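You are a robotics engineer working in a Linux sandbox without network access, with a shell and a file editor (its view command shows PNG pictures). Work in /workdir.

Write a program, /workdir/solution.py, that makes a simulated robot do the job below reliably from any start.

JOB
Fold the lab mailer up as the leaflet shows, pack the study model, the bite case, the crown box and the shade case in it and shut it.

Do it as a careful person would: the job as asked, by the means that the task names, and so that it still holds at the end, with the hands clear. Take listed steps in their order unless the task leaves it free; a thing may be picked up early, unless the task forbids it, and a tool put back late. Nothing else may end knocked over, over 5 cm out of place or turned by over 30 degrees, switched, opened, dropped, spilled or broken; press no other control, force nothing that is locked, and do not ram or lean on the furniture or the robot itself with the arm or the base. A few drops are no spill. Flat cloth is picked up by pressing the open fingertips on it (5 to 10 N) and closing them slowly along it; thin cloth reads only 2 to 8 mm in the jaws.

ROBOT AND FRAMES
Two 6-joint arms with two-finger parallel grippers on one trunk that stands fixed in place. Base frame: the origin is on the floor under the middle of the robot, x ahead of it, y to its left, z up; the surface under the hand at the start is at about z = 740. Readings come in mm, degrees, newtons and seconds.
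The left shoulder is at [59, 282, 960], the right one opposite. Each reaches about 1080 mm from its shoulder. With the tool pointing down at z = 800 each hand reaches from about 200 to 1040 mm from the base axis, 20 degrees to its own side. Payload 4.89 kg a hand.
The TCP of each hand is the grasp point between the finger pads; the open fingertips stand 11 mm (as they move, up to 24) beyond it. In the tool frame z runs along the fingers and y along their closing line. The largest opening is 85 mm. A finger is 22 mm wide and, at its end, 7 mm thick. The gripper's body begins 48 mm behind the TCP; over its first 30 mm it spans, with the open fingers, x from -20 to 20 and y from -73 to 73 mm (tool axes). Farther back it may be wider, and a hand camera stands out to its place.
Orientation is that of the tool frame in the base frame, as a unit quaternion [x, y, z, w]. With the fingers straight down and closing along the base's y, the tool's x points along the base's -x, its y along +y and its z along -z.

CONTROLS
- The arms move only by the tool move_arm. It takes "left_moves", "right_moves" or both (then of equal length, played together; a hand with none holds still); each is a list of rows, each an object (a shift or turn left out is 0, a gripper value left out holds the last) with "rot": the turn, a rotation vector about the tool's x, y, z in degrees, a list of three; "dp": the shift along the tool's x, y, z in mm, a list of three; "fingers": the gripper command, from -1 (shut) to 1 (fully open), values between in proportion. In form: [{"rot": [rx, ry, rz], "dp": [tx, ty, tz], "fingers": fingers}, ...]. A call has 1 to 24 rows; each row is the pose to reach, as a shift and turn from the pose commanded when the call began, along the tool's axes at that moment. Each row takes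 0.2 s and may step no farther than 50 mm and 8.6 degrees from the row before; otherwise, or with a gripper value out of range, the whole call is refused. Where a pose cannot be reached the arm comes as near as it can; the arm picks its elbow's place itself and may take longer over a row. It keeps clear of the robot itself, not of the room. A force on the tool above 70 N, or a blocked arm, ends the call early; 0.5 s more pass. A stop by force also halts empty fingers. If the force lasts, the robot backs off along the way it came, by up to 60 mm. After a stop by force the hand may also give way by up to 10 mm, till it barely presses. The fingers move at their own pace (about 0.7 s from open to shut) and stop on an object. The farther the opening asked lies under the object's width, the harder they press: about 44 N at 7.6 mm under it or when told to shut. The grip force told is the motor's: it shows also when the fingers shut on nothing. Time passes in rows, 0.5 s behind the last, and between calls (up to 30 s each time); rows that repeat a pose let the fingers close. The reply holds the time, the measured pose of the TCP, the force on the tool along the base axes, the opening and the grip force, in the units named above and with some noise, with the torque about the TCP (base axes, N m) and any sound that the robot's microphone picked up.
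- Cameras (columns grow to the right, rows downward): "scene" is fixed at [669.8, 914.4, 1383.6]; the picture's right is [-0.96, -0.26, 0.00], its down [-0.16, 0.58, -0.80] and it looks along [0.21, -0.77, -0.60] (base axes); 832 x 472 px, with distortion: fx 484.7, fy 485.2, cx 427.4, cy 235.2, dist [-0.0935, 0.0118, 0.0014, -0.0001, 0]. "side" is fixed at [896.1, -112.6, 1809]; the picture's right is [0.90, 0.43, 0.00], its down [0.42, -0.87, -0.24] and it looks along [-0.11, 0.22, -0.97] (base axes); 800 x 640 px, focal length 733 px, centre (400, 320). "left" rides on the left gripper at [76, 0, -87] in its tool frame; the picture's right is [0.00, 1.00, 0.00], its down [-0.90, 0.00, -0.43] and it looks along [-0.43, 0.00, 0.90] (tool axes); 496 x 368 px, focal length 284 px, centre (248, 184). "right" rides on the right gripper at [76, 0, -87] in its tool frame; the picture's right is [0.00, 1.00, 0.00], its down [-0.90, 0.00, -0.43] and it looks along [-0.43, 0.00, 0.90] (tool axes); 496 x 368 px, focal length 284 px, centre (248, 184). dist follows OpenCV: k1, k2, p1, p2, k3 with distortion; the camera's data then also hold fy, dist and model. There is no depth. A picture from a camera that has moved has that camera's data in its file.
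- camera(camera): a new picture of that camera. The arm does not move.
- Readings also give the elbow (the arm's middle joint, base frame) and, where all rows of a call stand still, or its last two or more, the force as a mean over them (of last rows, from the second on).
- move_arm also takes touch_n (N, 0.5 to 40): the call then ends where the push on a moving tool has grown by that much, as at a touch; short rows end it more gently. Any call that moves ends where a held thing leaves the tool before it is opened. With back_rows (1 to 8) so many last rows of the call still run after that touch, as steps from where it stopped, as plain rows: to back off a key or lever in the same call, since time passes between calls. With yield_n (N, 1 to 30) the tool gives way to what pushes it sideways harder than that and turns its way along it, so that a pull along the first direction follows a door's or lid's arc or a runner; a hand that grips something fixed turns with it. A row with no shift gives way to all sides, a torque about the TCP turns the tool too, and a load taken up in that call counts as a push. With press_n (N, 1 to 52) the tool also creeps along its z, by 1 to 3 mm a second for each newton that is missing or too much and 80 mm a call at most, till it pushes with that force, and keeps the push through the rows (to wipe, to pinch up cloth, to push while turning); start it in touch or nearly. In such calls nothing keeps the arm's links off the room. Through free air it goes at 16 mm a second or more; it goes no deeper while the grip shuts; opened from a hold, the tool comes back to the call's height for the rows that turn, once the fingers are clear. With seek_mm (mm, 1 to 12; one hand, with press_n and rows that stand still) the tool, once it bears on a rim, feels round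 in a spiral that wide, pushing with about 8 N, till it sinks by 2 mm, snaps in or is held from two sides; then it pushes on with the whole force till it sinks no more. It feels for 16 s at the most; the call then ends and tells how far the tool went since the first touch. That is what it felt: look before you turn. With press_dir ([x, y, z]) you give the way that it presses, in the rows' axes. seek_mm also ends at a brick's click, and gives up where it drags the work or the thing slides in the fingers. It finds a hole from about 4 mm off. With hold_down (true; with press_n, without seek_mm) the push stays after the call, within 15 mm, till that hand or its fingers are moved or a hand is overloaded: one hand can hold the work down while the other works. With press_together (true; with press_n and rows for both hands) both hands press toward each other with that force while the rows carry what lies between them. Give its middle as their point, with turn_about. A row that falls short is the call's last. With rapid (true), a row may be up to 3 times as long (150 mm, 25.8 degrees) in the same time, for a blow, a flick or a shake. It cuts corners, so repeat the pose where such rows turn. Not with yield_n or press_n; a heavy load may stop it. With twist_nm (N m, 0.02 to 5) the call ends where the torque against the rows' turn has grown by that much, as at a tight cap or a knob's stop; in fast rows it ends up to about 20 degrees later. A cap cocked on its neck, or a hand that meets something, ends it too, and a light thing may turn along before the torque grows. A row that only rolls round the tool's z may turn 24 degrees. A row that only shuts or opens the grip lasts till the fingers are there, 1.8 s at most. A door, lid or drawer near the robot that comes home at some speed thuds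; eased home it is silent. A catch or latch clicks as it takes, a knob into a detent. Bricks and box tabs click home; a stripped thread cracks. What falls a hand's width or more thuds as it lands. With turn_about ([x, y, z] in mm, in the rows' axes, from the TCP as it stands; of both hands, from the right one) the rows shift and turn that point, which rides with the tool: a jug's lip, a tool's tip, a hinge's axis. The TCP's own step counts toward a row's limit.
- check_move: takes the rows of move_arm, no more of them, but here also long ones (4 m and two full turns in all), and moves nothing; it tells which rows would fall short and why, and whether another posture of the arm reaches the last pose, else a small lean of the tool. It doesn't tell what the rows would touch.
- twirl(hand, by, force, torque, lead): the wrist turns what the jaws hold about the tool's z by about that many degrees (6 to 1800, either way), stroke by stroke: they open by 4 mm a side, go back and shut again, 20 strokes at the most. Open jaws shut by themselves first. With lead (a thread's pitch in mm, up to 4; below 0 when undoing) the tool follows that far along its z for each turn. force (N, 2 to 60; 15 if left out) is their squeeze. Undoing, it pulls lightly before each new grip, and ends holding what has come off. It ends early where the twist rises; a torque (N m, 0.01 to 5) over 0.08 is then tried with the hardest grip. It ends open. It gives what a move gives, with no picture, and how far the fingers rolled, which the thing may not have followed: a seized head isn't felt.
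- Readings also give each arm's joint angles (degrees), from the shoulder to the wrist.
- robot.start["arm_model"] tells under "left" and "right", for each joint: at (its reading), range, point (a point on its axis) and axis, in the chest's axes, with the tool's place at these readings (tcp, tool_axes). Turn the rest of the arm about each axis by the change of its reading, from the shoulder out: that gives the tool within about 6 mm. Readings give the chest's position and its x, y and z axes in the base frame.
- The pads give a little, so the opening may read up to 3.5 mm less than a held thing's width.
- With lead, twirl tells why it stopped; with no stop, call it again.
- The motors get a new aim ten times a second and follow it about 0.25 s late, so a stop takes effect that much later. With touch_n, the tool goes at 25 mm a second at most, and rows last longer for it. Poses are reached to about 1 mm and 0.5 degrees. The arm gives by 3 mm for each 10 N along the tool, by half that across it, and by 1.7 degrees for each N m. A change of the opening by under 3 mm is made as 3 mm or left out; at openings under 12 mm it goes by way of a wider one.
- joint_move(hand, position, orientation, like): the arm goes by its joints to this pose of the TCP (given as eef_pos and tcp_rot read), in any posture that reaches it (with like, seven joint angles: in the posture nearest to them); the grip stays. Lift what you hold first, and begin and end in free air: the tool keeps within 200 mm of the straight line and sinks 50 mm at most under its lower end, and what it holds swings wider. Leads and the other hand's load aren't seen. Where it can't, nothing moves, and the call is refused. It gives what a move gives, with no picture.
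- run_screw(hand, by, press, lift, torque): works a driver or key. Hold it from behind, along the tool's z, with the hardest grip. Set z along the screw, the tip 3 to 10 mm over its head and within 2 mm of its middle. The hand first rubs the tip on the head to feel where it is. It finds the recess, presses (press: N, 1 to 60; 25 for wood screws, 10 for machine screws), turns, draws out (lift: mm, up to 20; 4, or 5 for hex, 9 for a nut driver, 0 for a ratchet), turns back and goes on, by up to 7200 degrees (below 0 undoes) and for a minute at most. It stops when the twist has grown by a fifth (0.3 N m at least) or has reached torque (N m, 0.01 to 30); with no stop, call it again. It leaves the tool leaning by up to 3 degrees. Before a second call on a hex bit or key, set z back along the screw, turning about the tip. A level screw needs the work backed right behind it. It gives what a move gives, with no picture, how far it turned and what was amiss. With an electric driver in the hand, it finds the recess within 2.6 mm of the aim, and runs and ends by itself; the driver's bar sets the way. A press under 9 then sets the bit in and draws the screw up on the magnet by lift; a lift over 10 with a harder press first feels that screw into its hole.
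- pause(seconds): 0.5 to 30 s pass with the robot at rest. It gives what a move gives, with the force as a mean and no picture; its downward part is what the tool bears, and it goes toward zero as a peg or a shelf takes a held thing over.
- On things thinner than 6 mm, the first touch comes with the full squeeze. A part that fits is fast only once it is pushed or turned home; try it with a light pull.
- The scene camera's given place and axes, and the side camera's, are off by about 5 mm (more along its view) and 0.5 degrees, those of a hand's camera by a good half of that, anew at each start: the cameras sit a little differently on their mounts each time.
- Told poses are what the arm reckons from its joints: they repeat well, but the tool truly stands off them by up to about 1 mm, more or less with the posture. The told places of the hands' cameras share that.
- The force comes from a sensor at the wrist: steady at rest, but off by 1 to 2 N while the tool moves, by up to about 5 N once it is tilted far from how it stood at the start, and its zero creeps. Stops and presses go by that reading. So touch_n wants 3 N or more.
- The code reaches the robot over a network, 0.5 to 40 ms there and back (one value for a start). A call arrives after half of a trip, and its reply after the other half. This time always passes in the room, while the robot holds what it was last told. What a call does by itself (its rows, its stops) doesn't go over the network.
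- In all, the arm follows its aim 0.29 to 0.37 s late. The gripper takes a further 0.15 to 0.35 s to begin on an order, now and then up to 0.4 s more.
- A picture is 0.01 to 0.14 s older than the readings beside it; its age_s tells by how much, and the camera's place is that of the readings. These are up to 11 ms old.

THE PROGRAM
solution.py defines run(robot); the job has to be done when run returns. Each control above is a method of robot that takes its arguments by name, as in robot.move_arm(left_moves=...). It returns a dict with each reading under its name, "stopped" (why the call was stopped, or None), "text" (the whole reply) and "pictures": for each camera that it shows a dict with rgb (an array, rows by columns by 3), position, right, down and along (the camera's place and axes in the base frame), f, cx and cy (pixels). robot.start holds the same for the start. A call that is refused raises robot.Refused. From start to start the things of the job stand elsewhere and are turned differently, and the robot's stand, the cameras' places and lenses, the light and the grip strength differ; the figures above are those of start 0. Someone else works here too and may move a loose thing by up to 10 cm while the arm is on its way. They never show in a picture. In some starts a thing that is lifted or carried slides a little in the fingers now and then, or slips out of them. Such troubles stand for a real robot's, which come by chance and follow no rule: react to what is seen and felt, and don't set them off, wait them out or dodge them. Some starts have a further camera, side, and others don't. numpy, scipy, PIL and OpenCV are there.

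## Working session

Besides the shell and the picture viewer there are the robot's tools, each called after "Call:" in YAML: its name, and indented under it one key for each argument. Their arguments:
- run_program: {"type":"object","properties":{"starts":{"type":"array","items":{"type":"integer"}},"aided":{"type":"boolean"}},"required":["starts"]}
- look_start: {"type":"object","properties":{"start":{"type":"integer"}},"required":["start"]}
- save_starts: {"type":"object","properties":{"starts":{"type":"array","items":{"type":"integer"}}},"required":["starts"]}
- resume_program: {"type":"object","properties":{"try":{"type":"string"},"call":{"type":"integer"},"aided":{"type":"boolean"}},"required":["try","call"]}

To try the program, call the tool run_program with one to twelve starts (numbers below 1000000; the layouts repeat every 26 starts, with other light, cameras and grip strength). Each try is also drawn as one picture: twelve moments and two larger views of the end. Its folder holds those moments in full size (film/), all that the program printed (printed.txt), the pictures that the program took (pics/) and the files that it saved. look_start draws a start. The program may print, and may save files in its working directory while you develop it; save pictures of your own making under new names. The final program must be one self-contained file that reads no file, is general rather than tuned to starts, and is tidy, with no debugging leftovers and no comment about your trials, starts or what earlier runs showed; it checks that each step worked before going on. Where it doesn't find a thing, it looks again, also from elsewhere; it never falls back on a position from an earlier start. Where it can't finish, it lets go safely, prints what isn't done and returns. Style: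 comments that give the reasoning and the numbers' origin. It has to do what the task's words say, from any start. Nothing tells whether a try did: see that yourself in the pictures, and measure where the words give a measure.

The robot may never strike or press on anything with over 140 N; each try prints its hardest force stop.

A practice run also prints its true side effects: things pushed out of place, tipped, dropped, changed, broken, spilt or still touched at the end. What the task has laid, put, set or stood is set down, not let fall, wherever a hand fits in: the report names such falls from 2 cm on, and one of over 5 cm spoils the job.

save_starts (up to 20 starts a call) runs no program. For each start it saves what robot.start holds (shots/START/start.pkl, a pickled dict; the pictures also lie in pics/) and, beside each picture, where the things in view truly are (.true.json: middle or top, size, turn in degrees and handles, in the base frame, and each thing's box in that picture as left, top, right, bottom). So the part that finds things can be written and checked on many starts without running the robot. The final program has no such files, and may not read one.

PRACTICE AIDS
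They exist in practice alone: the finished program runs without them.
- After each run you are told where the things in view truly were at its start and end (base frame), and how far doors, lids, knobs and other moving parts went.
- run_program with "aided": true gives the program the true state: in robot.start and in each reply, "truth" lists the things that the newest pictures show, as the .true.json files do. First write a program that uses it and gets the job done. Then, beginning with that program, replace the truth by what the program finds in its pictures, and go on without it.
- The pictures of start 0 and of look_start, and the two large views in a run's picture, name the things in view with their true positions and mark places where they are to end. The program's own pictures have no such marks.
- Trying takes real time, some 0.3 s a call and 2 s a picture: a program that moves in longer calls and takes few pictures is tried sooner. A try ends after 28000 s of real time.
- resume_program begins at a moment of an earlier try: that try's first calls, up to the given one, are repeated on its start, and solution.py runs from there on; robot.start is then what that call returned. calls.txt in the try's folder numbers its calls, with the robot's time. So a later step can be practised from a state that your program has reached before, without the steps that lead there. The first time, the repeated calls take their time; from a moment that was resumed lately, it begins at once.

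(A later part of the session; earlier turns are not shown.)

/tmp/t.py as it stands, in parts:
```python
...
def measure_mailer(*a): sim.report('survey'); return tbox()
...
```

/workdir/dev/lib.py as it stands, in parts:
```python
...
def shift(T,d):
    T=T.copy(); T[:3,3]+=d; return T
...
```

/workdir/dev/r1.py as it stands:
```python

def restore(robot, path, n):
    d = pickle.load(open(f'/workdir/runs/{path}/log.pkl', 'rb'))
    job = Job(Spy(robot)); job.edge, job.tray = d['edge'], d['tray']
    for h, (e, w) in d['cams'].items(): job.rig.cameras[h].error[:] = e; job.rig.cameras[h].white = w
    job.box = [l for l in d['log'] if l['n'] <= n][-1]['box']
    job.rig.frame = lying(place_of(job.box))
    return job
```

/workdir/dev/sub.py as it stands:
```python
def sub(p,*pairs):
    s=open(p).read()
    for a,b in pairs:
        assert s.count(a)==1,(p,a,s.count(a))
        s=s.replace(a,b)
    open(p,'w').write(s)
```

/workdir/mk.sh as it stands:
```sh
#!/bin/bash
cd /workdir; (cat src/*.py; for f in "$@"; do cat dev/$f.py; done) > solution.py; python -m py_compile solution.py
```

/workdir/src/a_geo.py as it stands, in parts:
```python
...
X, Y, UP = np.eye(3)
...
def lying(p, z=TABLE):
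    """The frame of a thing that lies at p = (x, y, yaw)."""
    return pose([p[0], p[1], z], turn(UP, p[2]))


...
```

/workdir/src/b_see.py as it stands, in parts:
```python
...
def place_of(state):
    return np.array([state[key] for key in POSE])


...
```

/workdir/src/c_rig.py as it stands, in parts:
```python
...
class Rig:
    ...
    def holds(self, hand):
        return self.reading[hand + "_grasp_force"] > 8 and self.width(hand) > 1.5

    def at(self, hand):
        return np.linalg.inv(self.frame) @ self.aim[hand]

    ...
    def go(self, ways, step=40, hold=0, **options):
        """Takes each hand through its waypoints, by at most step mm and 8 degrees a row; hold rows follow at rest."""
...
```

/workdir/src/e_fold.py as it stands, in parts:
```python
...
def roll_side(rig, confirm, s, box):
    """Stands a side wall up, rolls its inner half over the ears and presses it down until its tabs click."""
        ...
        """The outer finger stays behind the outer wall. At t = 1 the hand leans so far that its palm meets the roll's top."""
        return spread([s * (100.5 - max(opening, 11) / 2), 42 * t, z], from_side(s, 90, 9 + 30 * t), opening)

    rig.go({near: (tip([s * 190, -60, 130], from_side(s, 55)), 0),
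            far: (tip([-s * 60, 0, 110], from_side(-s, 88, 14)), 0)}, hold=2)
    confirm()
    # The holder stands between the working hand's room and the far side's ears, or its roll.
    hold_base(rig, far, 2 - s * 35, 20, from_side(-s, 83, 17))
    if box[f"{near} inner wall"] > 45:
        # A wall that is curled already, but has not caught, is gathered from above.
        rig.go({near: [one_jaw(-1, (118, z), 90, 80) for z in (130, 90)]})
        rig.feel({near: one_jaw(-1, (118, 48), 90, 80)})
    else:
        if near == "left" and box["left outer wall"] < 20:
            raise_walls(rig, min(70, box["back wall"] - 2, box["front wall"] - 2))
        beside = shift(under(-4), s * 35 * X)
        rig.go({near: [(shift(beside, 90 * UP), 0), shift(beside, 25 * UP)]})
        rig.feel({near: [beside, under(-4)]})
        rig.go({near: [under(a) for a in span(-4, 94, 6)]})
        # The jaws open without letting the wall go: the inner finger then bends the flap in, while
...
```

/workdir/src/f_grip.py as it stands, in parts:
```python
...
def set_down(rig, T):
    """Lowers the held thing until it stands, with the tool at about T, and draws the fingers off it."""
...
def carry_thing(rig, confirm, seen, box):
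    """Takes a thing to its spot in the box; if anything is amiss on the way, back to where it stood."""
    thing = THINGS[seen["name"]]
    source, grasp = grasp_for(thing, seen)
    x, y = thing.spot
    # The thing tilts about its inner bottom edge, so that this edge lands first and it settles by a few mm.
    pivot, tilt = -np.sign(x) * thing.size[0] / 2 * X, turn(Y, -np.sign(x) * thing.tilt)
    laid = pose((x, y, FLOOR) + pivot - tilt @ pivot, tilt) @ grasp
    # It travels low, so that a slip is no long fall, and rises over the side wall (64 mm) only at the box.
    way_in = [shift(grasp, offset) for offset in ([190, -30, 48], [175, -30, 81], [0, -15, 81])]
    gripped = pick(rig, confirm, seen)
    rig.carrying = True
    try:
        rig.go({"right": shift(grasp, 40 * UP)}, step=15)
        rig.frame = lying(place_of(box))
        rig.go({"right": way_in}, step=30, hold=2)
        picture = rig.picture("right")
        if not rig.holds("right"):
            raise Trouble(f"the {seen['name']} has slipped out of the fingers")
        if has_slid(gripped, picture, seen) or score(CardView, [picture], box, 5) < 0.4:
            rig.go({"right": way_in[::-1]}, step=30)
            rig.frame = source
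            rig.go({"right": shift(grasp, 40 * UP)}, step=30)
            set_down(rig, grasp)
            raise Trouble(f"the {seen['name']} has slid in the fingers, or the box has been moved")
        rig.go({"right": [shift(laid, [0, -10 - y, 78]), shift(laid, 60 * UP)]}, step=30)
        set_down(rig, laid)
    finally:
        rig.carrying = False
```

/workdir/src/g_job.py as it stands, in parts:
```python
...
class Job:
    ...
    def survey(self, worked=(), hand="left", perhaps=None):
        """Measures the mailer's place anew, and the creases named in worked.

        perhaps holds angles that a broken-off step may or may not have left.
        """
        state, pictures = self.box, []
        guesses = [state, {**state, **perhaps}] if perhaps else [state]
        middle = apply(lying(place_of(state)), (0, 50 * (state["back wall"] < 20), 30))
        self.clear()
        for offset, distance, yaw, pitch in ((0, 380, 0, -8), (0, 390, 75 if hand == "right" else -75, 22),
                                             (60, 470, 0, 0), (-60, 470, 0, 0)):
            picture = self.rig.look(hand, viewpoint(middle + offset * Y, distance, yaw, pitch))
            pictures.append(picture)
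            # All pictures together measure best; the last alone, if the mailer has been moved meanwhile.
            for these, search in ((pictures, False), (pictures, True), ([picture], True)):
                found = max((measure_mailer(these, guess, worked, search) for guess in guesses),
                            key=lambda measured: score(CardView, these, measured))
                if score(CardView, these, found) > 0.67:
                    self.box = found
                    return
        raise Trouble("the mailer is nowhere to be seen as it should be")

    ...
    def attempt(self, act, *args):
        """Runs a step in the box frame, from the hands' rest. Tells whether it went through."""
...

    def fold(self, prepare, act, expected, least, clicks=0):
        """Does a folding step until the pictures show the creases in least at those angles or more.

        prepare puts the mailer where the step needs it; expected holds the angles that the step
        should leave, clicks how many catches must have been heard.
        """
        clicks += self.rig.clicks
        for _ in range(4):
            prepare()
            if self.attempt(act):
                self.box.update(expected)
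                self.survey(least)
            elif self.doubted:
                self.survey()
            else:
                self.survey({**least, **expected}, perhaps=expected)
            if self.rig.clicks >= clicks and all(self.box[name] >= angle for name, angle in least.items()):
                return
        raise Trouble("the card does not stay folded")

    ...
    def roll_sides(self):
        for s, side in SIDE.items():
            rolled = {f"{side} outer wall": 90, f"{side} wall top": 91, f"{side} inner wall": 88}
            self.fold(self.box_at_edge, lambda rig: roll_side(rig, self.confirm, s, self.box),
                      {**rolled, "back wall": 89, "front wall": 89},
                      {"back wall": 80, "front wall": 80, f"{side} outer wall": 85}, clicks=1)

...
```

View /workdir/v/a.png

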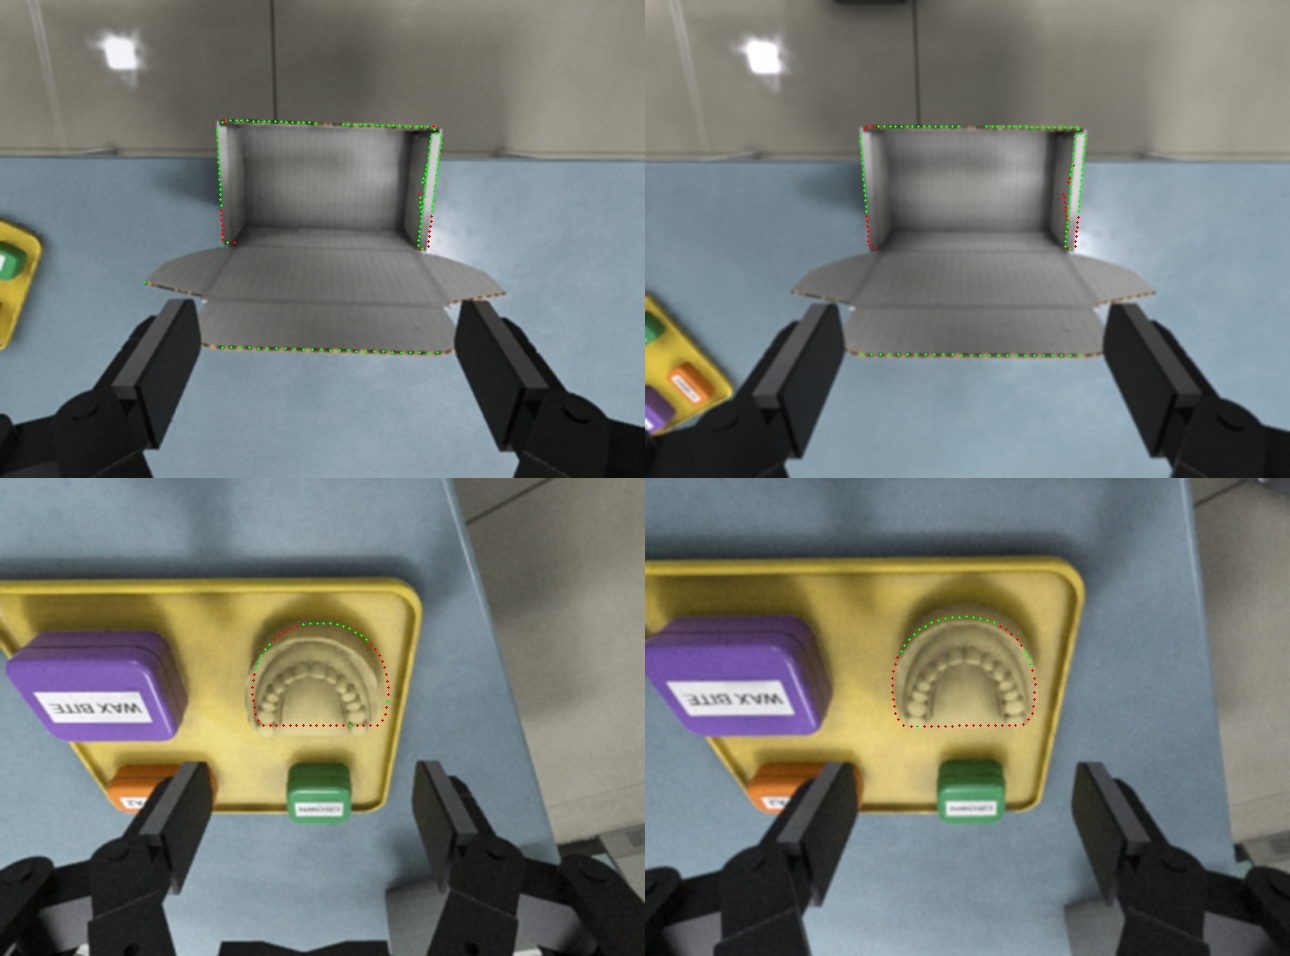

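```bash
cd /workdir && python - <<'E'
import sys; sys.path.insert(0,'dev')
from sub import sub
sub('src/g_job.py',
('''        guesses = [state, {**state, **perhaps}] if perhaps else [state]
''','''        guesses = [(state, {**worked, **perhaps}), ({**state, **perhaps}, worked)] if perhaps else [(state, worked)]
'''),
('measure_mailer(these, guess, worked, search)','measure_mailer(these, *guess, search)'),
('''    def fold(self, prepare, act, expected, least, clicks=0):
''','''    def fold(self, prepare, act, expected, least, latches=False):
'''),
('''should leave, clicks how many catches must have been heard.
        """
        clicks += self.rig.clicks
''','''should leave. A step that latches is done only once its click has been heard.
        """
        clicks = self.rig.clicks
'''),
('''            if self.attempt(act):
                self.box.update(expected)
''','''            through = self.attempt(act)
            caught = latches and self.rig.clicks > clicks
            if through or caught:
                self.box.update(expected)
'''),
('self.survey({**least, **expected}, perhaps=expected)','self.survey(least, perhaps=expected)'),
('if self.rig.clicks >= clicks and all(','if caught == latches and all('),
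('clicks=1)','latches=True)'))
sub('src/e_fold.py',('if box[f"{near} inner wall"] > 45:','if box[f"{near} wall top"] + box[f"{near} inner wall"] > 70:'))
sub('src/f_grip.py',
('''            rig.go({"right": way_in[::-1]}, step=30)
            rig.frame = source
            rig.go({"right": shift(grasp, 40 * UP)}, step=30)
            set_down(rig, grasp)
''',''),
('''        set_down(rig, laid)
    finally:
''','''        set_down(rig, laid)
    except Trouble:
        if rig.holds("right"):
            rig.frame = lying(place_of(box))
            if rig.at("right")[0, 3] < 175:
                rig.go({"right": way_in[::-1]}, step=30)
            rig.frame = source
            rig.go({"right": shift(grasp, 40 * UP)}, step=30)
            set_down(rig, grasp)
        raise
    finally:
'''))
E
cat > dev/r2.py <<'E'

def run(robot):
    job = restore(robot, '043_start109', 198); rig = job.rig; s = 1; side = 'right'
    rolled = {f"{side} outer wall": 90, f"{side} wall top": 91, f"{side} inner wall": 88, "back wall": 89, "front wall": 89}
    least = {"back wall": 80, "front wall": 80, f"{side} outer wall": 85}
    job.survey(least, perhaps=rolled)
    job.fold(job.box_at_edge, lambda rig: roll_side(rig, job.confirm, s, job.box), rolled, least, latches=True)
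E
./mk.sh dbg r1 r2
```

```text
(no output)
```

Call:
resume_program:
  try: "043_start109"
  call: 205
  aided: true

```text
start 109: the program crashed; ended at 565 s after 67 calls; force stops 1, the hardest at 70 N; side effects: none; picture: runs/045_start109/film.png
truly, at the start (base frame, mm): lab mailer middle [797.0, 173.0, 741.0], turned 40.0 degrees; study model middle [697.0, -172.0, 759.0], turned -29.0 degrees; lab mailer inside top [795.0, 176.0, 743.0], turned 40.0 degrees; bite case middle [771.0, -215.0, 758.0], turned -29.0 degrees; crown box middle [734.0, -102.0, 756.0], turned -29.0 degrees; shade case middle [809.0, -149.0, 755.0], turned -29.0 degrees; lab mailer left lid wing middle [602.0, 234.0, 741.0], turned to 0.0 degrees (shut 90.0, open 0.0); yellow job tray middle [750.0, -164.0, 745.0], turned -29.0 degrees; lab mailer left back ear middle [651.0, 161.0, 741.0], turned to 0.0 degrees (shut 90.0, open 0.0); lab mailer lid middle [686.0, 305.0, 741.0], turned to -0.0 degrees (shut 90.0, open 0.0); lab mailer tuck flap middle [633.0, 367.0, 741.0], turned to -0.0 degrees (shut 90.0, open 0.0); lab mailer back wall middle [741.0, 240.0, 741.0], turned to -0.0 degrees (shut 90.0, open 0.0); lab mailer left outer wall middle [699.0, 90.0, 741.0], turned to -0.0 degrees (shut 90.0, open 0.0); lab mailer left wall top middle [673.0, 68.0, 741.0], turned to 0.0 degrees (shut 90.0, open 0.0); lab mailer left inner wall middle [648.0, 46.0, 741.0], turned to 0.0 degrees (shut 90.0, open 0.0); lab mailer right lid wing middle [769.0, 376.0, 741.0], turned to 0.0 degrees (shut 90.0, open 0.0)
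truly, at the end (base frame, mm): lab mailer middle [643.0, 263.0, 741.0], turned -92.0 degrees; study model middle [697.0, -172.0, 759.0], turned -29.0 degrees; lab mailer inside top [647.0, 263.0, 743.0], turned -92.0 degrees; bite case middle [771.0, -215.0, 758.0], turned -29.0 degrees; crown box middle [734.0, -102.0, 756.0], turned -29.0 degrees; shade case middle [809.0, -149.0, 755.0], turned -29.0 degrees; lab mailer tuck flap middle [704.0, 261.0, 939.0], turned to 1.1 degrees (shut 90.0, open 0.0); lab mailer lid middle [703.0, 261.0, 857.0], turned to 0.9 degrees (shut 90.0, open 0.0); lab mailer right lid wing middle [700.0, 152.0, 858.0], turned to 0.1 degrees (shut 90.0, open 0.0); lab mailer left lid wing middle [706.0, 371.0, 858.0], turned to 0.0 degrees (shut 90.0, open 0.0); lab mailer right wall top middle [641.0, 168.0, 803.0], turned to 79.3 degrees (shut 90.0, open 0.0); lab mailer left wall top middle [646.0, 358.0, 803.0], turned to 87.3 degrees (shut 90.0, open 0.0); lab mailer right front ear middle [608.0, 169.0, 772.0], turned to 89.5 degrees (shut 90.0, open 0.0); lab mailer right outer wall middle [640.0, 164.0, 772.0], turned to 89.6 degrees (shut 90.0, open 0.0); lab mailer right inner wall middle [641.0, 171.0, 774.0], turned to 99.9 degrees (shut 90.0, open 0.0); lab mailer back wall middle [701.0, 261.0, 772.0], turned to 87.9 degrees (shut 90.0, open 0.0)
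truly, parts that move: lab mailer left lid wing turns from 90 (shut) to 0 (open) degrees: 0 at the start, 0 to 0 on the way, 0 at the end; lab mailer left back ear turns from 90 (shut) to 0 (open) degrees: 0 at the start, 0 to 89.5 on the way, 89.5 at the end; lab mailer lid turns from 90 (shut) to 0 (open) degrees: -0 at the start, -0 to 0.9 on the way, 0.9 at the end; lab mailer tuck flap turns from 90 (shut) to 0 (open) degrees: -0 at the start, -0 to 1.1 on the way, 1.1 at the end; lab mailer back wall turns from 90 (shut) to 0 (open) degrees: -0 at the start, -0 to 87.9 on the way, 87.9 at the end; lab mailer left outer wall turns from 90 (shut) to 0 (open) degrees: -0 at the start, -0 to 89.5 on the way, 89.5 at the end; lab mailer left wall top turns from 90 (shut) to 0 (open) degrees: 0 at the start, 0 to 87.4 on the way, 87.3 at the end; lab mailer left inner wall turns from 90 (shut) to 0 (open) degrees: 0 at the start, 0 to 92 on the way, 92 at the end
Looking again: a finger met something on its way down.
Looking again: a finger met something on its way down.
Looking again: a finger met something on its way down.
Looking again: a finger met something on its way down.
Traceback (most recent call last):
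  File "solution.py", line 1618, in run
    job.fold(job.box_at_edge, lambda rig: roll_side(rig, job.confirm, s, job.box), rolled, least, latches=True)
    ~~~~~~~~^^^^^^^^^^^^^^^^^^^^^^^^^^^^^^^^^^^^^^^^^^^^^^^^^^^^^^^^^^^^^^^^^^^^^^^^^^^^^^^^^^^^^^^^^^^^^^^^^^^
  File "solution.py", line 1415, in fold
    raise Trouble("the card does not stay folded")
<run_path>.Trouble: the card does not stay folded
```

```bash
cd /workdir && head -22 runs/045_start109/trace.txt | sed -E 's/\] [A-Z]{2}=.*\| F/] | F/' | cut -c1-170
```

```text
[1] t=447 clear:1285  [643. 263. -92.] LIW=92 LOW=90 LWT=87 RFE=90 RIW=102 ROW=90 RWT=77 | F [ 0.3 -0.5  0. ] [-1.   0.3 -0.4] w 0.0 58.8 0.1 tcp [551.4  26.2 993.4]
[2] t=450 survey:1327  [643. 263. -92.] | F [-0.4 -0.3 -0.1] [-1.1  0.7 -0.1] w 85.2 58.8 0.1 tcp [551.2  26.6 993.4]
* [3] survey x1 q=0.81 [641.9 261.6 -91.4] err [-1.1 -1.4  0.6] BW=88/88 FW=87/-1 ROW=90/90
[4] t=455 clear:1285  [643. 263. -92.] | F [ 0.5 -0.2  1. ] [-1.5  1.4 -0.3] w 85.2 58.8 0.1 tcp [552.2  28.3 993.2]
[5] t=458 roll_side:1032  [643. 263. -92.] | F [0.3 0.3 0.3] [-3.7  1.3  0.8] w 0.0 0.0 28.9 tcp [576.6  59.8 889.5]
* [7] confirm roll_side q=0.84
[8] t=460 hold_base:909  [643. 263. -92.] | F [0.3 0.5 1.1] [-3.3  1.8  0.9] w 0.0 0.0 28.5 tcp [576.7  59.7 889.5]
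[9] t=461 hold_base:910  [643. 263. -92.] | F [-6.5  0.7 31.6] [-3.3  1.5  0.9] w 0.0 0.0 29.0 tcp [576.1  59.2 889.8]
[10] t=464 roll_side:1039  [643. 263. -92.] | F [-7.1  0.7 34.6] [ 0.3  0.8 -0.9] w 0.0 80.4 0.1 tcp [638.4 183.2 841.1]
[11] t=466 roll_side:1040 touch [643. 263. -92.] | F [-6.3  0.6 34.5] [-0.3  0.6 -0.8] w 0.0 80.4 0.0 tcp [637.8 182.8 810.8]
[12] t=468 let_go:1512  [643. 263. -92.] | F [ 1.9  3.4 -5.9] [-1.4 -3.   5. ] w 0.0 80.4 0.4 tcp [638.8 183.9 813.6]
[13] t=470 let_go:1512  [643. 263. -92.] | F [ 14.6   4.8 -25.5] [-15.   -4.8  24.8] w 0.0 82.3 9.5 tcp [636.1 187.  825. ]
[14] t=471 let_go:1510  [643. 263. -92.] | F [ 13.9   6.6 -24. ] [-14.9  -6.4  23.8] w 0.0 85.7 0.6 tcp [636.4 186.7 824.8]
[15] t=472 let_go:1512  [643. 263. -92.] | F [ 1.4  1.3 -1.4] [-1.7  0.   0.6] w 0.0 85.2 0.4 tcp [634.2 183.5 840.4]
[16] t=474 clear:1284  [643. 263. -92.] | F [-0.1  1.1 -1.5] [0.4 0.2 1. ] w 0.0 85.2 0.6 tcp [634.3 183.8 910.6]
[17] t=477 clear:1285  [643. 263. -92.] | F [ 0.3 -0.1  0.3] [-0.8  0.7 -0.7] w 0.0 85.2 0.0 tcp [551.9  28.9 995. ]
[18] t=479 survey:1327  [643. 263. -92.] | F [ 0.2 -0.4 -0.3] [-1.1  1.   0. ] w 85.2 85.2 0.0 tcp [552.   28.8 995.1]
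* [19] survey x1 q=0.85 [642.  261.8 -91.5] err [-1.  -1.2  0.5] BW=88/88 FW=87/88 ROW=90/90
[20] t=485 clear:1285  [643. 263. -92.] | F [0.5 0.1 0.1] [-1.3  0.8 -0.7] w 85.2 85.2 0.1 tcp [551.9  28.8 995. ]
[21] t=488 roll_side:1032  [643. 263. -92.] | F [-0.7 -0.3  0.1] [-3.6  1.8  1.2] w 0.0 0.0 32.0 tcp [576.   60.8 890.8]
* [23] confirm roll_side q=0.84
[24] t=489 hold_base:909  [643. 263. -92.] | F [ 0.  -0.3  0.7] [-3.4  1.7  1.4] w 0.0 0.0 32.4 tcp [576.1  60.6 891. ]
```

```bash
cd /workdir && python - <<'E'
import sys; sys.path.insert(0,'dev')
from sub import sub
sub('src/e_fold.py',("(118, z), 90, 80)","(118, z), 90, 60)"),("(118, 48), 90, 80)","(118, 48), 90, 60)"))
E
./mk.sh dbg r1 r2
```

```text
(no output)
```

Call:
resume_program:
  try: "043_start109"
  call: 205
  aided: true

```text
start 109: the program ran to its end; ended at 495 s after 24 calls; force stops 0; side effects: none; picture: runs/046_start109/film.png
truly, at the start (base frame, mm): lab mailer middle [797.0, 173.0, 741.0], turned 40.0 degrees; study model middle [697.0, -172.0, 759.0], turned -29.0 degrees; lab mailer inside top [795.0, 176.0, 743.0], turned 40.0 degrees; bite case middle [771.0, -215.0, 758.0], turned -29.0 degrees; crown box middle [734.0, -102.0, 756.0], turned -29.0 degrees; shade case middle [809.0, -149.0, 755.0], turned -29.0 degrees; lab mailer left lid wing middle [602.0, 234.0, 741.0], turned to 0.0 degrees (shut 90.0, open 0.0); yellow job tray middle [750.0, -164.0, 745.0], turned -29.0 degrees; lab mailer left back ear middle [651.0, 161.0, 741.0], turned to 0.0 degrees (shut 90.0, open 0.0); lab mailer lid middle [686.0, 305.0, 741.0], turned to -0.0 degrees (shut 90.0, open 0.0); lab mailer tuck flap middle [633.0, 367.0, 741.0], turned to -0.0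 degrees (shut 90.0, open 0.0); lab mailer back wall middle [741.0, 240.0, 741.0], turned to -0.0 degrees (shut 90.0, open 0.0); lab mailer left outer wall middle [699.0, 90.0, 741.0], turned to -0.0 degrees (shut 90.0, open 0.0); lab mailer left wall top middle [673.0, 68.0, 741.0], turned to 0.0 degrees (shut 90.0, open 0.0); lab mailer left inner wall middle [648.0, 46.0, 741.0], turned to 0.0 degrees (shut 90.0, open 0.0); lab mailer right lid wing middle [769.0, 376.0, 741.0], turned to 0.0 degrees (shut 90.0, open 0.0)
truly, at the end (base frame, mm): lab mailer middle [643.0, 263.0, 741.0], turned -92.0 degrees; study model middle [697.0, -172.0, 759.0], turned -29.0 degrees; lab mailer inside top [647.0, 262.0, 743.0], turned -92.0 degrees; bite case middle [771.0, -215.0, 758.0], turned -29.0 degrees; crown box middle [734.0, -102.0, 756.0], turned -29.0 degrees; shade case middle [809.0, -149.0, 755.0], turned -29.0 degrees; lab mailer tuck flap middle [699.0, 261.0, 939.0], turned to 1.1 degrees (shut 90.0, open 0.0); lab mailer lid middle [700.0, 261.0, 857.0], turned to 0.9 degrees (shut 90.0, open 0.0); lab mailer right lid wing middle [697.0, 152.0, 858.0], turned to 0.1 degrees (shut 90.0, open 0.0); lab mailer left lid wing middle [703.0, 370.0, 858.0], turned to 0.0 degrees (shut 90.0, open 0.0); lab mailer right wall top middle [641.0, 167.0, 803.0], turned to 89.7 degrees (shut 90.0, open 0.0); lab mailer right front ear middle [609.0, 168.0, 771.0], turned to 89.5 degrees (shut 90.0, open 0.0); lab mailer right outer wall middle [641.0, 164.0, 772.0], turned to 89.5 degrees (shut 90.0, open 0.0); lab mailer right inner wall middle [641.0, 171.0, 773.0], turned to 89.7 degrees (shut 90.0, open 0.0); lab mailer left wall top middle [646.0, 358.0, 803.0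], turned to 87.3 degrees (shut 90.0, open 0.0); lab mailer back wall middle [700.0, 261.0, 772.0], turned to 89.3 degrees (shut 90.0, open 0.0)
truly, parts that move: lab mailer left lid wing turns from 90 (shut) to 0 (open) degrees: 0 at the start, 0 to 0 on the way, 0 at the end; lab mailer left back ear turns from 90 (shut) to 0 (open) degrees: 0 at the start, 0 to 89.5 on the way, 89.5 at the end; lab mailer lid turns from 90 (shut) to 0 (open) degrees: -0 at the start, -0 to 0.9 on the way, 0.9 at the end; lab mailer tuck flap turns from 90 (shut) to 0 (open) degrees: -0 at the start, -0 to 1.1 on the way, 1.1 at the end; lab mailer back wall turns from 90 (shut) to 0 (open) degrees: -0 at the start, -0 to 89.3 on the way, 89.3 at the end; lab mailer left outer wall turns from 90 (shut) to 0 (open) degrees: -0 at the start, -0 to 89.5 on the way, 89.5 at the end; lab mailer left wall top turns from 90 (shut) to 0 (open) degrees: 0 at the start, 0 to 87.3 on the way, 87.3 at the end; lab mailer left inner wall turns from 90 (shut) to 0 (open) degrees: 0 at the start, 0 to 92 on the way, 92 at the end
```

```bash
cd /workdir && tail -n +9 runs/046_start109/trace.txt | sed -E 's/\] [A-Z]{2}=.*\| F/] | F/' | cut -c1-150 | head -24
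```

```text
[10] t=464 roll_side:1039  [643. 263. -92.] | F [-6.8  0.7 34.7] [-0.2  0.9 -0.7] w 0.0 60.7 0.1 tcp [636.3 173.2 847.2]
[11] t=467 roll_side:1040  [643. 263. -92.] | F [-6.6  0.5 34.6] [ 0.   0.6 -1.1] w 0.0 60.7 0.1 tcp [636.4 173.9 806. ]
[12] t=469 roll_side:1053  [643. 263. -92.] | F [-6.5  1.  34.6] [-0.6  0.7 -1.2] w 0.0 36.5 0.0 tcp [635.9 179.5 792. ]
[13] t=471 roll_side:1054  [643. 263. -92.] | F [-6.3  0.4 34.5] [-1.   1.6 -1.6] w 0.0 29.5 0.1 tcp [666.2 174.  776.5]
* [14] roll_side:1059 ['heard: click, click']
[14] t=480 roll_side:1059  [643. 263. -92.] | F [-6.   0.2 34.5] [-0.5  5.6 -1.3] w 0.0 9.6 12.6 tcp [665.7 167.5 784. ]
[15] t=482 roll_side:1060  [643. 263. -92.] | F [-5.3  0.5 33.7] [-3.2  2.6 12.2] w 0.0 9.6 15.4 tcp [665.7 167.5 783.7]
[16] t=483 roll_side:1061  [643. 263. -92.] | F [-4.   0.7 32.7] [-3.6 -1.5 33.4] w 0.0 9.6 15.7 tcp [666.  167.3 774.4]
[17] t=484 roll_side:1062  [643. 263. -92.] | F [-4.9  0.4 33.4] [-1.1  7.  16.9] w 0.0 9.6 15.4 tcp [665.9 167.3 774.3]
[18] t=487 roll_side:1067  [643. 263. -92.] | F [-5.5  0.4 34.2] [-1.2  1.6  0.1] w 0.0 60.5 0.1 tcp [666.  167.2 774.7]
[19] t=488 roll_side:1068  [643. 263. -92.] | F [-5.6  1.1 34.3] [-0.5  1.6 -0.9] w 0.0 60.5 0.0 tcp [667.  165.3 833.8]
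[20] t=490 clear:1284  [643. 263. -92.] | F [ 0.2 -0.6  0.3] [-0.7  2.  -1.1] w 0.0 60.5 0.1 tcp [667.6 165.2 833. ]
[21] t=491 clear:1284  [643. 263. -92.] | F [0.1 0.6 0.8] [-0.4  1.4 -1.3] w 0.0 60.5 0.1 tcp [668.8 166.2 903. ]
[22] t=493 clear:1285  [643. 263. -92.] | F [ 0.9 -1.2  0.4] [-1.1  0.7  0.1] w 0.0 60.5 0.1 tcp [555.3  28.3 976.2]
[23] t=495 survey:1327  [643. 263. -92.] | F [ 0.   0.  -0.3] [-1.2  0.8 -0.3] w 84.7 60.5 0.0 tcp [555.6  27.9 976.1]
* [24] survey x1 q=0.81 [642.7 261.7 -91.4] err [-0.3 -1.3  0.6] BW=90/89 FW=89/89 ROW=90/90
```

```bash
cd /workdir && ./mk.sh dbg
cat > dev/sum.sh <<'E'
#!/bin/bash
# compact summary of a run
for d in /workdir/runs/$1_start*; do echo "$(basename $d): $(grep -E '^\*.*heard' $d/trace.txt | sed -E 's/.*\[([0-9]+)\] ([a-z_]+:[0-9]+).*heard: ([^]]*).*/\1 \2 \3/' | tr '\n' ' ') minq $(grep -E '^\*.*survey x' $d/trace.txt | grep -oE 'q=[0-9.]+' | sort | head -1) multi $(grep -cE '^\*.*survey x[2-9]' $d/trace.txt) minconf $(grep -E '^\*.*confirm' $d/trace.txt | awk '{print $5,$4}' | sort | head -2 | tr '\n' ' ')"; done
E
chmod +x dev/sum.sh
```

```text
(no output)
```

Call:
run_program:
  starts: [121,122,123,124,125,126,127,128,129,130,131,132]

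```text
start 121: the program ran to its end; ended at 843 s after 449 calls; force stops 0; side effects: none; picture: runs/047_start121/film.png
truly, at the start (base frame, mm): lab mailer middle [754.0, 88.0, 741.0], turned -76.0 degrees; study model middle [766.0, -345.0, 759.0], turned -2.0 degrees; lab mailer inside top [758.0, 89.0, 743.0], turned -76.0 degrees; bite case middle [852.0, -349.0, 758.0], turned -2.0 degrees; crown box middle [766.0, -266.0, 756.0], turned -2.0 degrees; shade case middle [854.0, -273.0, 755.0], turned -2.0 degrees; lab mailer left front ear middle [642.0, 183.0, 741.0], turned to -0.0 degrees (shut 90.0, open 0.0); lab mailer front wall middle [670.0, 67.0, 741.0], turned to 0.0 degrees (shut 90.0, open 0.0); lab mailer left outer wall middle [722.0, 213.0, 741.0], turned to -0.0 degrees (shut 90.0, open 0.0); lab mailer left wall top middle [714.0, 246.0, 741.0], turned to 0.0 degrees (shut 90.0, open 0.0); lab mailer left inner wall middle [706.0, 278.0, 741.0], turned to 0.0 degrees (shut 90.0, open 0.0); lab mailer right front ear middle [701.0, -49.0, 741.0], turned to -0.0 degrees (shut 90.0, open 0.0); yellow job tray middle [809.0, -314.0, 745.0], turned -2.0 degrees; lab mailer left back ear middle [808.0, 226.0, 741.0], turned to 0.0 degrees (shut 90.0, open 0.0); lab mailer right outer wall middle [787.0, -37.0, 741.0], turned to -0.0 degrees (shut 90.0, open 0.0); lab mailer back wall middle [839.0, 110.0, 741.0], turned to -0.0 degrees (shut 90.0, open 0.0)
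truly, at the end (base frame, mm): lab mailer middle [665.0, 174.0, 741.0], turned -90.0 degrees; study model middle [687.0, 211.0, 756.0], turned -91.0 degrees; lab mailer inside top [669.0, 174.0, 743.0], turned -90.0 degrees; bite case middle [690.0, 138.0, 755.0], turned -90.0 degrees; crown box middle [642.0, 135.0, 753.0], turned 0.0 degrees; shade case middle [637.0, 205.0, 752.0], turned -90.0 degrees; lab mailer left wall top middle [664.0, 269.0, 802.0], turned to 91.5 degrees (shut 90.0, open 0.0); lab mailer right wall top middle [665.0, 79.0, 802.0], turned to 92.4 degrees (shut 90.0, open 0.0); lab mailer left front ear middle [632.0, 269.0, 771.0], turned to 89.5 degrees (shut 90.0, open 0.0); lab mailer right front ear middle [633.0, 79.0, 771.0], turned to 89.5 degrees (shut 90.0, open 0.0); lab mailer left outer wall middle [664.0, 273.0, 772.0], turned to 89.6 degrees (shut 90.0, open 0.0); lab mailer right outer wall middle [665.0, 76.0, 772.0], turned to 89.6 degrees (shut 90.0, open 0.0); lab mailer left inner wall middle [664.0, 266.0, 772.0], turned to 87.9 degrees (shut 90.0, open 0.0); lab mailer left lid wing middle [665.0, 257.0, 778.0], turned to 102.2 degrees (shut 90.0, open 0.0); lab mailer right inner wall middle [665.0, 83.0, 772.0], turned to 86.9 degrees (shut 90.0, open 0.0); lab mailer right lid wing middle [666.0, 92.0, 778.0], turned to 103.3 degrees (shut 90.0, open 0.0)
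truly, parts that move: lab mailer left front ear turns from 90 (shut) to 0 (open) degrees: -0 at the start, -11.2 to 162.9 on the way, 89.5 at the end; lab mailer front wall turns from 90 (shut) to 0 (open) degrees: 0 at the start, -1.1 to 140.3 on the way, 89.2 at the end; lab mailer left outer wall turns from 90 (shut) to 0 (open) degrees: -0 at the start, -0 to 91.1 on the way, 89.6 at the end; lab mailer left wall top turns from 90 (shut) to 0 (open) degrees: 0 at the start, 0 to 93.6 on the way, 91.5 at the end; lab mailer left inner wall turns from 90 (shut) to 0 (open) degrees: 0 at the start, 0 to 109.9 on the way, 87.9 at the end; lab mailer right front ear turns from 90 (shut) to 0 (open) degrees: -0 at the start, -11.2 to 159.3 on the way, 89.5 at the end; lab mailer left back ear turns from 90 (shut) to 0 (open) degrees: 0 at the start, -15 to 161.3 on the way, 89.5 at the end; lab mailer right outer wall turns from 90 (shut) to 0 (open) degrees: -0 at the start, -0 to 90.4 on the way, 89.6 at the end
Looking again: the shade case may have been moved.
Looking again: the arm stopped in row 16 (right hand): the held thing left the tool; the commanded pose is now the measured one.
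The mailer is folded, packed and shut.

start 122: the program ran to its end; ended at 785 s after 413 calls; force stops 0; side effects: none; picture: runs/047_start122/film.png
truly, at the start (base frame, mm): lab mailer middle [761.0, 223.0, 741.0], turned -64.0 degrees; study model middle [729.0, -111.0, 759.0], turned -14.0 degrees; lab mailer inside top [764.0, 225.0, 743.0], turned -64.0 degrees; bite case middle [812.0, -133.0, 758.0], turned -14.0 degrees; crown box middle [746.0, -34.0, 756.0], turned -14.0 degrees; shade case middle [830.0, -59.0, 755.0], turned -14.0 degrees; lab mailer left front ear middle [631.0, 293.0, 741.0], turned to -0.0 degrees (shut 90.0, open 0.0); lab mailer front wall middle [683.0, 185.0, 741.0], turned to 0.0 degrees (shut 90.0, open 0.0); lab mailer left outer wall middle [704.0, 339.0, 741.0], turned to -0.0 degrees (shut 90.0, open 0.0); lab mailer left wall top middle [689.0, 370.0, 741.0], turned to 0.0 degrees (shut 90.0, open 0.0); lab mailer left inner wall middle [675.0, 399.0, 741.0], turned to 0.0 degrees (shut 90.0, open 0.0); lab mailer right front ear middle [737.0, 78.0, 741.0], turned to -0.0 degrees (shut 90.0, open 0.0); lab mailer left back ear middle [785.0, 369.0, 741.0], turned to 0.0 degrees (shut 90.0, open 0.0); lab mailer back wall middle [839.0, 262.0, 741.0], turned to -0.0 degrees (shut 90.0, open 0.0); lab mailer right outer wall middle [818.0, 107.0, 741.0], turned to -0.0 degrees (shut 90.0, open 0.0); yellow job tray middle [777.0, -89.0, 745.0], turned -14.0 degrees
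truly, at the end (base frame, mm): lab mailer middle [669.0, 176.0, 741.0], turned -89.0 degrees; study model middle [689.0, 213.0, 756.0], turned -92.0 degrees; lab mailer inside top [673.0, 176.0, 743.0], turned -89.0 degrees; bite case middle [693.0, 139.0, 755.0], turned -89.0 degrees; crown box middle [646.0, 138.0, 753.0], turned -90.0 degrees; shade case middle [639.0, 210.0, 752.0], turned -90.0 degrees; lab mailer left wall top middle [668.0, 271.0, 802.0], turned to 93.4 degrees (shut 90.0, open 0.0); lab mailer right wall top middle [670.0, 81.0, 802.0], turned to 91.6 degrees (shut 90.0, open 0.0); lab mailer left front ear middle [636.0, 271.0, 771.0], turned to 89.5 degrees (shut 90.0, open 0.0); lab mailer right front ear middle [638.0, 80.0, 771.0], turned to 89.5 degrees (shut 90.0, open 0.0); lab mailer left outer wall middle [668.0, 274.0, 772.0], turned to 89.6 degrees (shut 90.0, open 0.0); lab mailer right outer wall middle [670.0, 77.0, 772.0], turned to 89.6 degrees (shut 90.0, open 0.0); lab mailer left lid wing middle [669.0, 259.0, 778.0], turned to 99.0 degrees (shut 90.0, open 0.0); lab mailer left inner wall middle [668.0, 267.0, 772.0], turned to 85.9 degrees (shut 90.0, open 0.0); lab mailer right inner wall middle [670.0, 84.0, 772.0], turned to 87.7 degrees (shut 90.0, open 0.0); lab mailer right lid wing middle [670.0, 94.0, 778.0], turned to 103.3 degrees (shut 90.0, open 0.0)
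truly, parts that move: lab mailer left front ear turns from 90 (shut) to 0 (open) degrees: -0 at the start, -12.2 to 161.1 on the way, 89.5 at the end; lab mailer front wall turns from 90 (shut) to 0 (open) degrees: 0 at the start, -1.3 to 140.7 on the way, 89.2 at the end; lab mailer left outer wall turns from 90 (shut) to 0 (open) degrees: -0 at the start, -0 to 91 on the way, 89.6 at the end; lab mailer left wall top turns from 90 (shut) to 0 (open) degrees: 0 at the start, 0 to 94.8 on the way, 93.4 at the end; lab mailer left inner wall turns from 90 (shut) to 0 (open) degrees: 0 at the start, 0 to 109.1 on the way, 85.9 at the end; lab mailer right front ear turns from 90 (shut) to 0 (open) degrees: -0 at the start, -12.2 to 158.7 on the way, 89.5 at the end; lab mailer left back ear turns from 90 (shut) to 0 (open) degrees: 0 at the start, -14.2 to 163.1 on the way, 89.5 at the end; lab mailer back wall turns from 90 (shut) to 0 (open) degrees: -0 at the start, -0.3 to 141.7 on the way, 91.2 at the end
Looking again: the bite case may have been moved.
The mailer is folded, packed and shut.

start 123: the program ran to its end; ended at 769 s after 395 calls; force stops 0; side effects: none; picture: runs/047_start123/film.png
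truly, at the start (base frame, mm): lab mailer middle [810.0, 95.0, 741.0], turned 17.0 degrees; study model middle [788.0, -230.0, 759.0], turned 145.0 degrees; lab mailer inside top [809.0, 99.0, 743.0], turned 17.0 degrees; bite case middle [718.0, -180.0, 758.0], turned 145.0 degrees; crown box middle [744.0, -296.0, 756.0], turned 145.0 degrees; shade case middle [674.0, -242.0, 755.0], turned 145.0 degrees; lab mailer left back ear middle [670.0, 141.0, 741.0], turned to 0.0 degrees (shut 90.0, open 0.0); lab mailer left lid wing middle [654.0, 227.0, 741.0], turned to 0.0 degrees (shut 90.0, open 0.0); lab mailer left inner wall middle [623.0, 36.0, 741.0], turned to 0.0 degrees (shut 90.0, open 0.0); lab mailer left wall top middle [655.0, 46.0, 741.0], turned to 0.0 degrees (shut 90.0, open 0.0); yellow job tray middle [734.0, -233.0, 745.0], turned 145.0 degrees; lab mailer left outer wall middle [687.0, 56.0, 741.0], turned to -0.0 degrees (shut 90.0, open 0.0); lab mailer lid middle [758.0, 260.0, 741.0], turned to -0.0 degrees (shut 90.0, open 0.0); lab mailer back wall middle [784.0, 178.0, 741.0], turned to -0.0 degrees (shut 90.0, open 0.0); lab mailer left front ear middle [721.0, -23.0, 741.0], turned to -0.0 degrees (shut 90.0, open 0.0); lab mailer tuck flap middle [734.0, 338.0, 741.0], turned to -0.0 degrees (shut 90.0, open 0.0)
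truly, at the end (base frame, mm): lab mailer middle [666.0, 173.0, 741.0], turned -90.0 degrees; study model middle [689.0, 210.0, 756.0], turned 91.0 degrees; lab mailer inside top [670.0, 173.0, 743.0], turned -90.0 degrees; bite case middle [693.0, 136.0, 755.0], turned 91.0 degrees; crown box middle [645.0, 136.0, 753.0], turned 91.0 degrees; shade case middle [641.0, 205.0, 752.0], turned 91.0 degrees; lab mailer right wall top middle [667.0, 78.0, 802.0], turned to 90.7 degrees (shut 90.0, open 0.0); lab mailer left wall top middle [665.0, 269.0, 803.0], turned to 83.8 degrees (shut 90.0, open 0.0); lab mailer right front ear middle [635.0, 78.0, 771.0], turned to 89.5 degrees (shut 90.0, open 0.0); lab mailer left front ear middle [633.0, 268.0, 771.0], turned to 89.5 degrees (shut 90.0, open 0.0); lab mailer right outer wall middle [667.0, 75.0, 772.0], turned to 89.6 degrees (shut 90.0, open 0.0); lab mailer left outer wall middle [665.0, 272.0, 772.0], turned to 89.6 degrees (shut 90.0, open 0.0); lab mailer right lid wing middle [666.0, 92.0, 780.0], turned to 103.3 degrees (shut 90.0, open 0.0); lab mailer right inner wall middle [667.0, 82.0, 772.0], turned to 88.7 degrees (shut 90.0, open 0.0); lab mailer left lid wing middle [665.0, 256.0, 780.0], turned to 102.3 degrees (shut 90.0, open 0.0); lab mailer left inner wall middle [665.0, 265.0, 773.0], turned to 95.5 degrees (shut 90.0, open 0.0)
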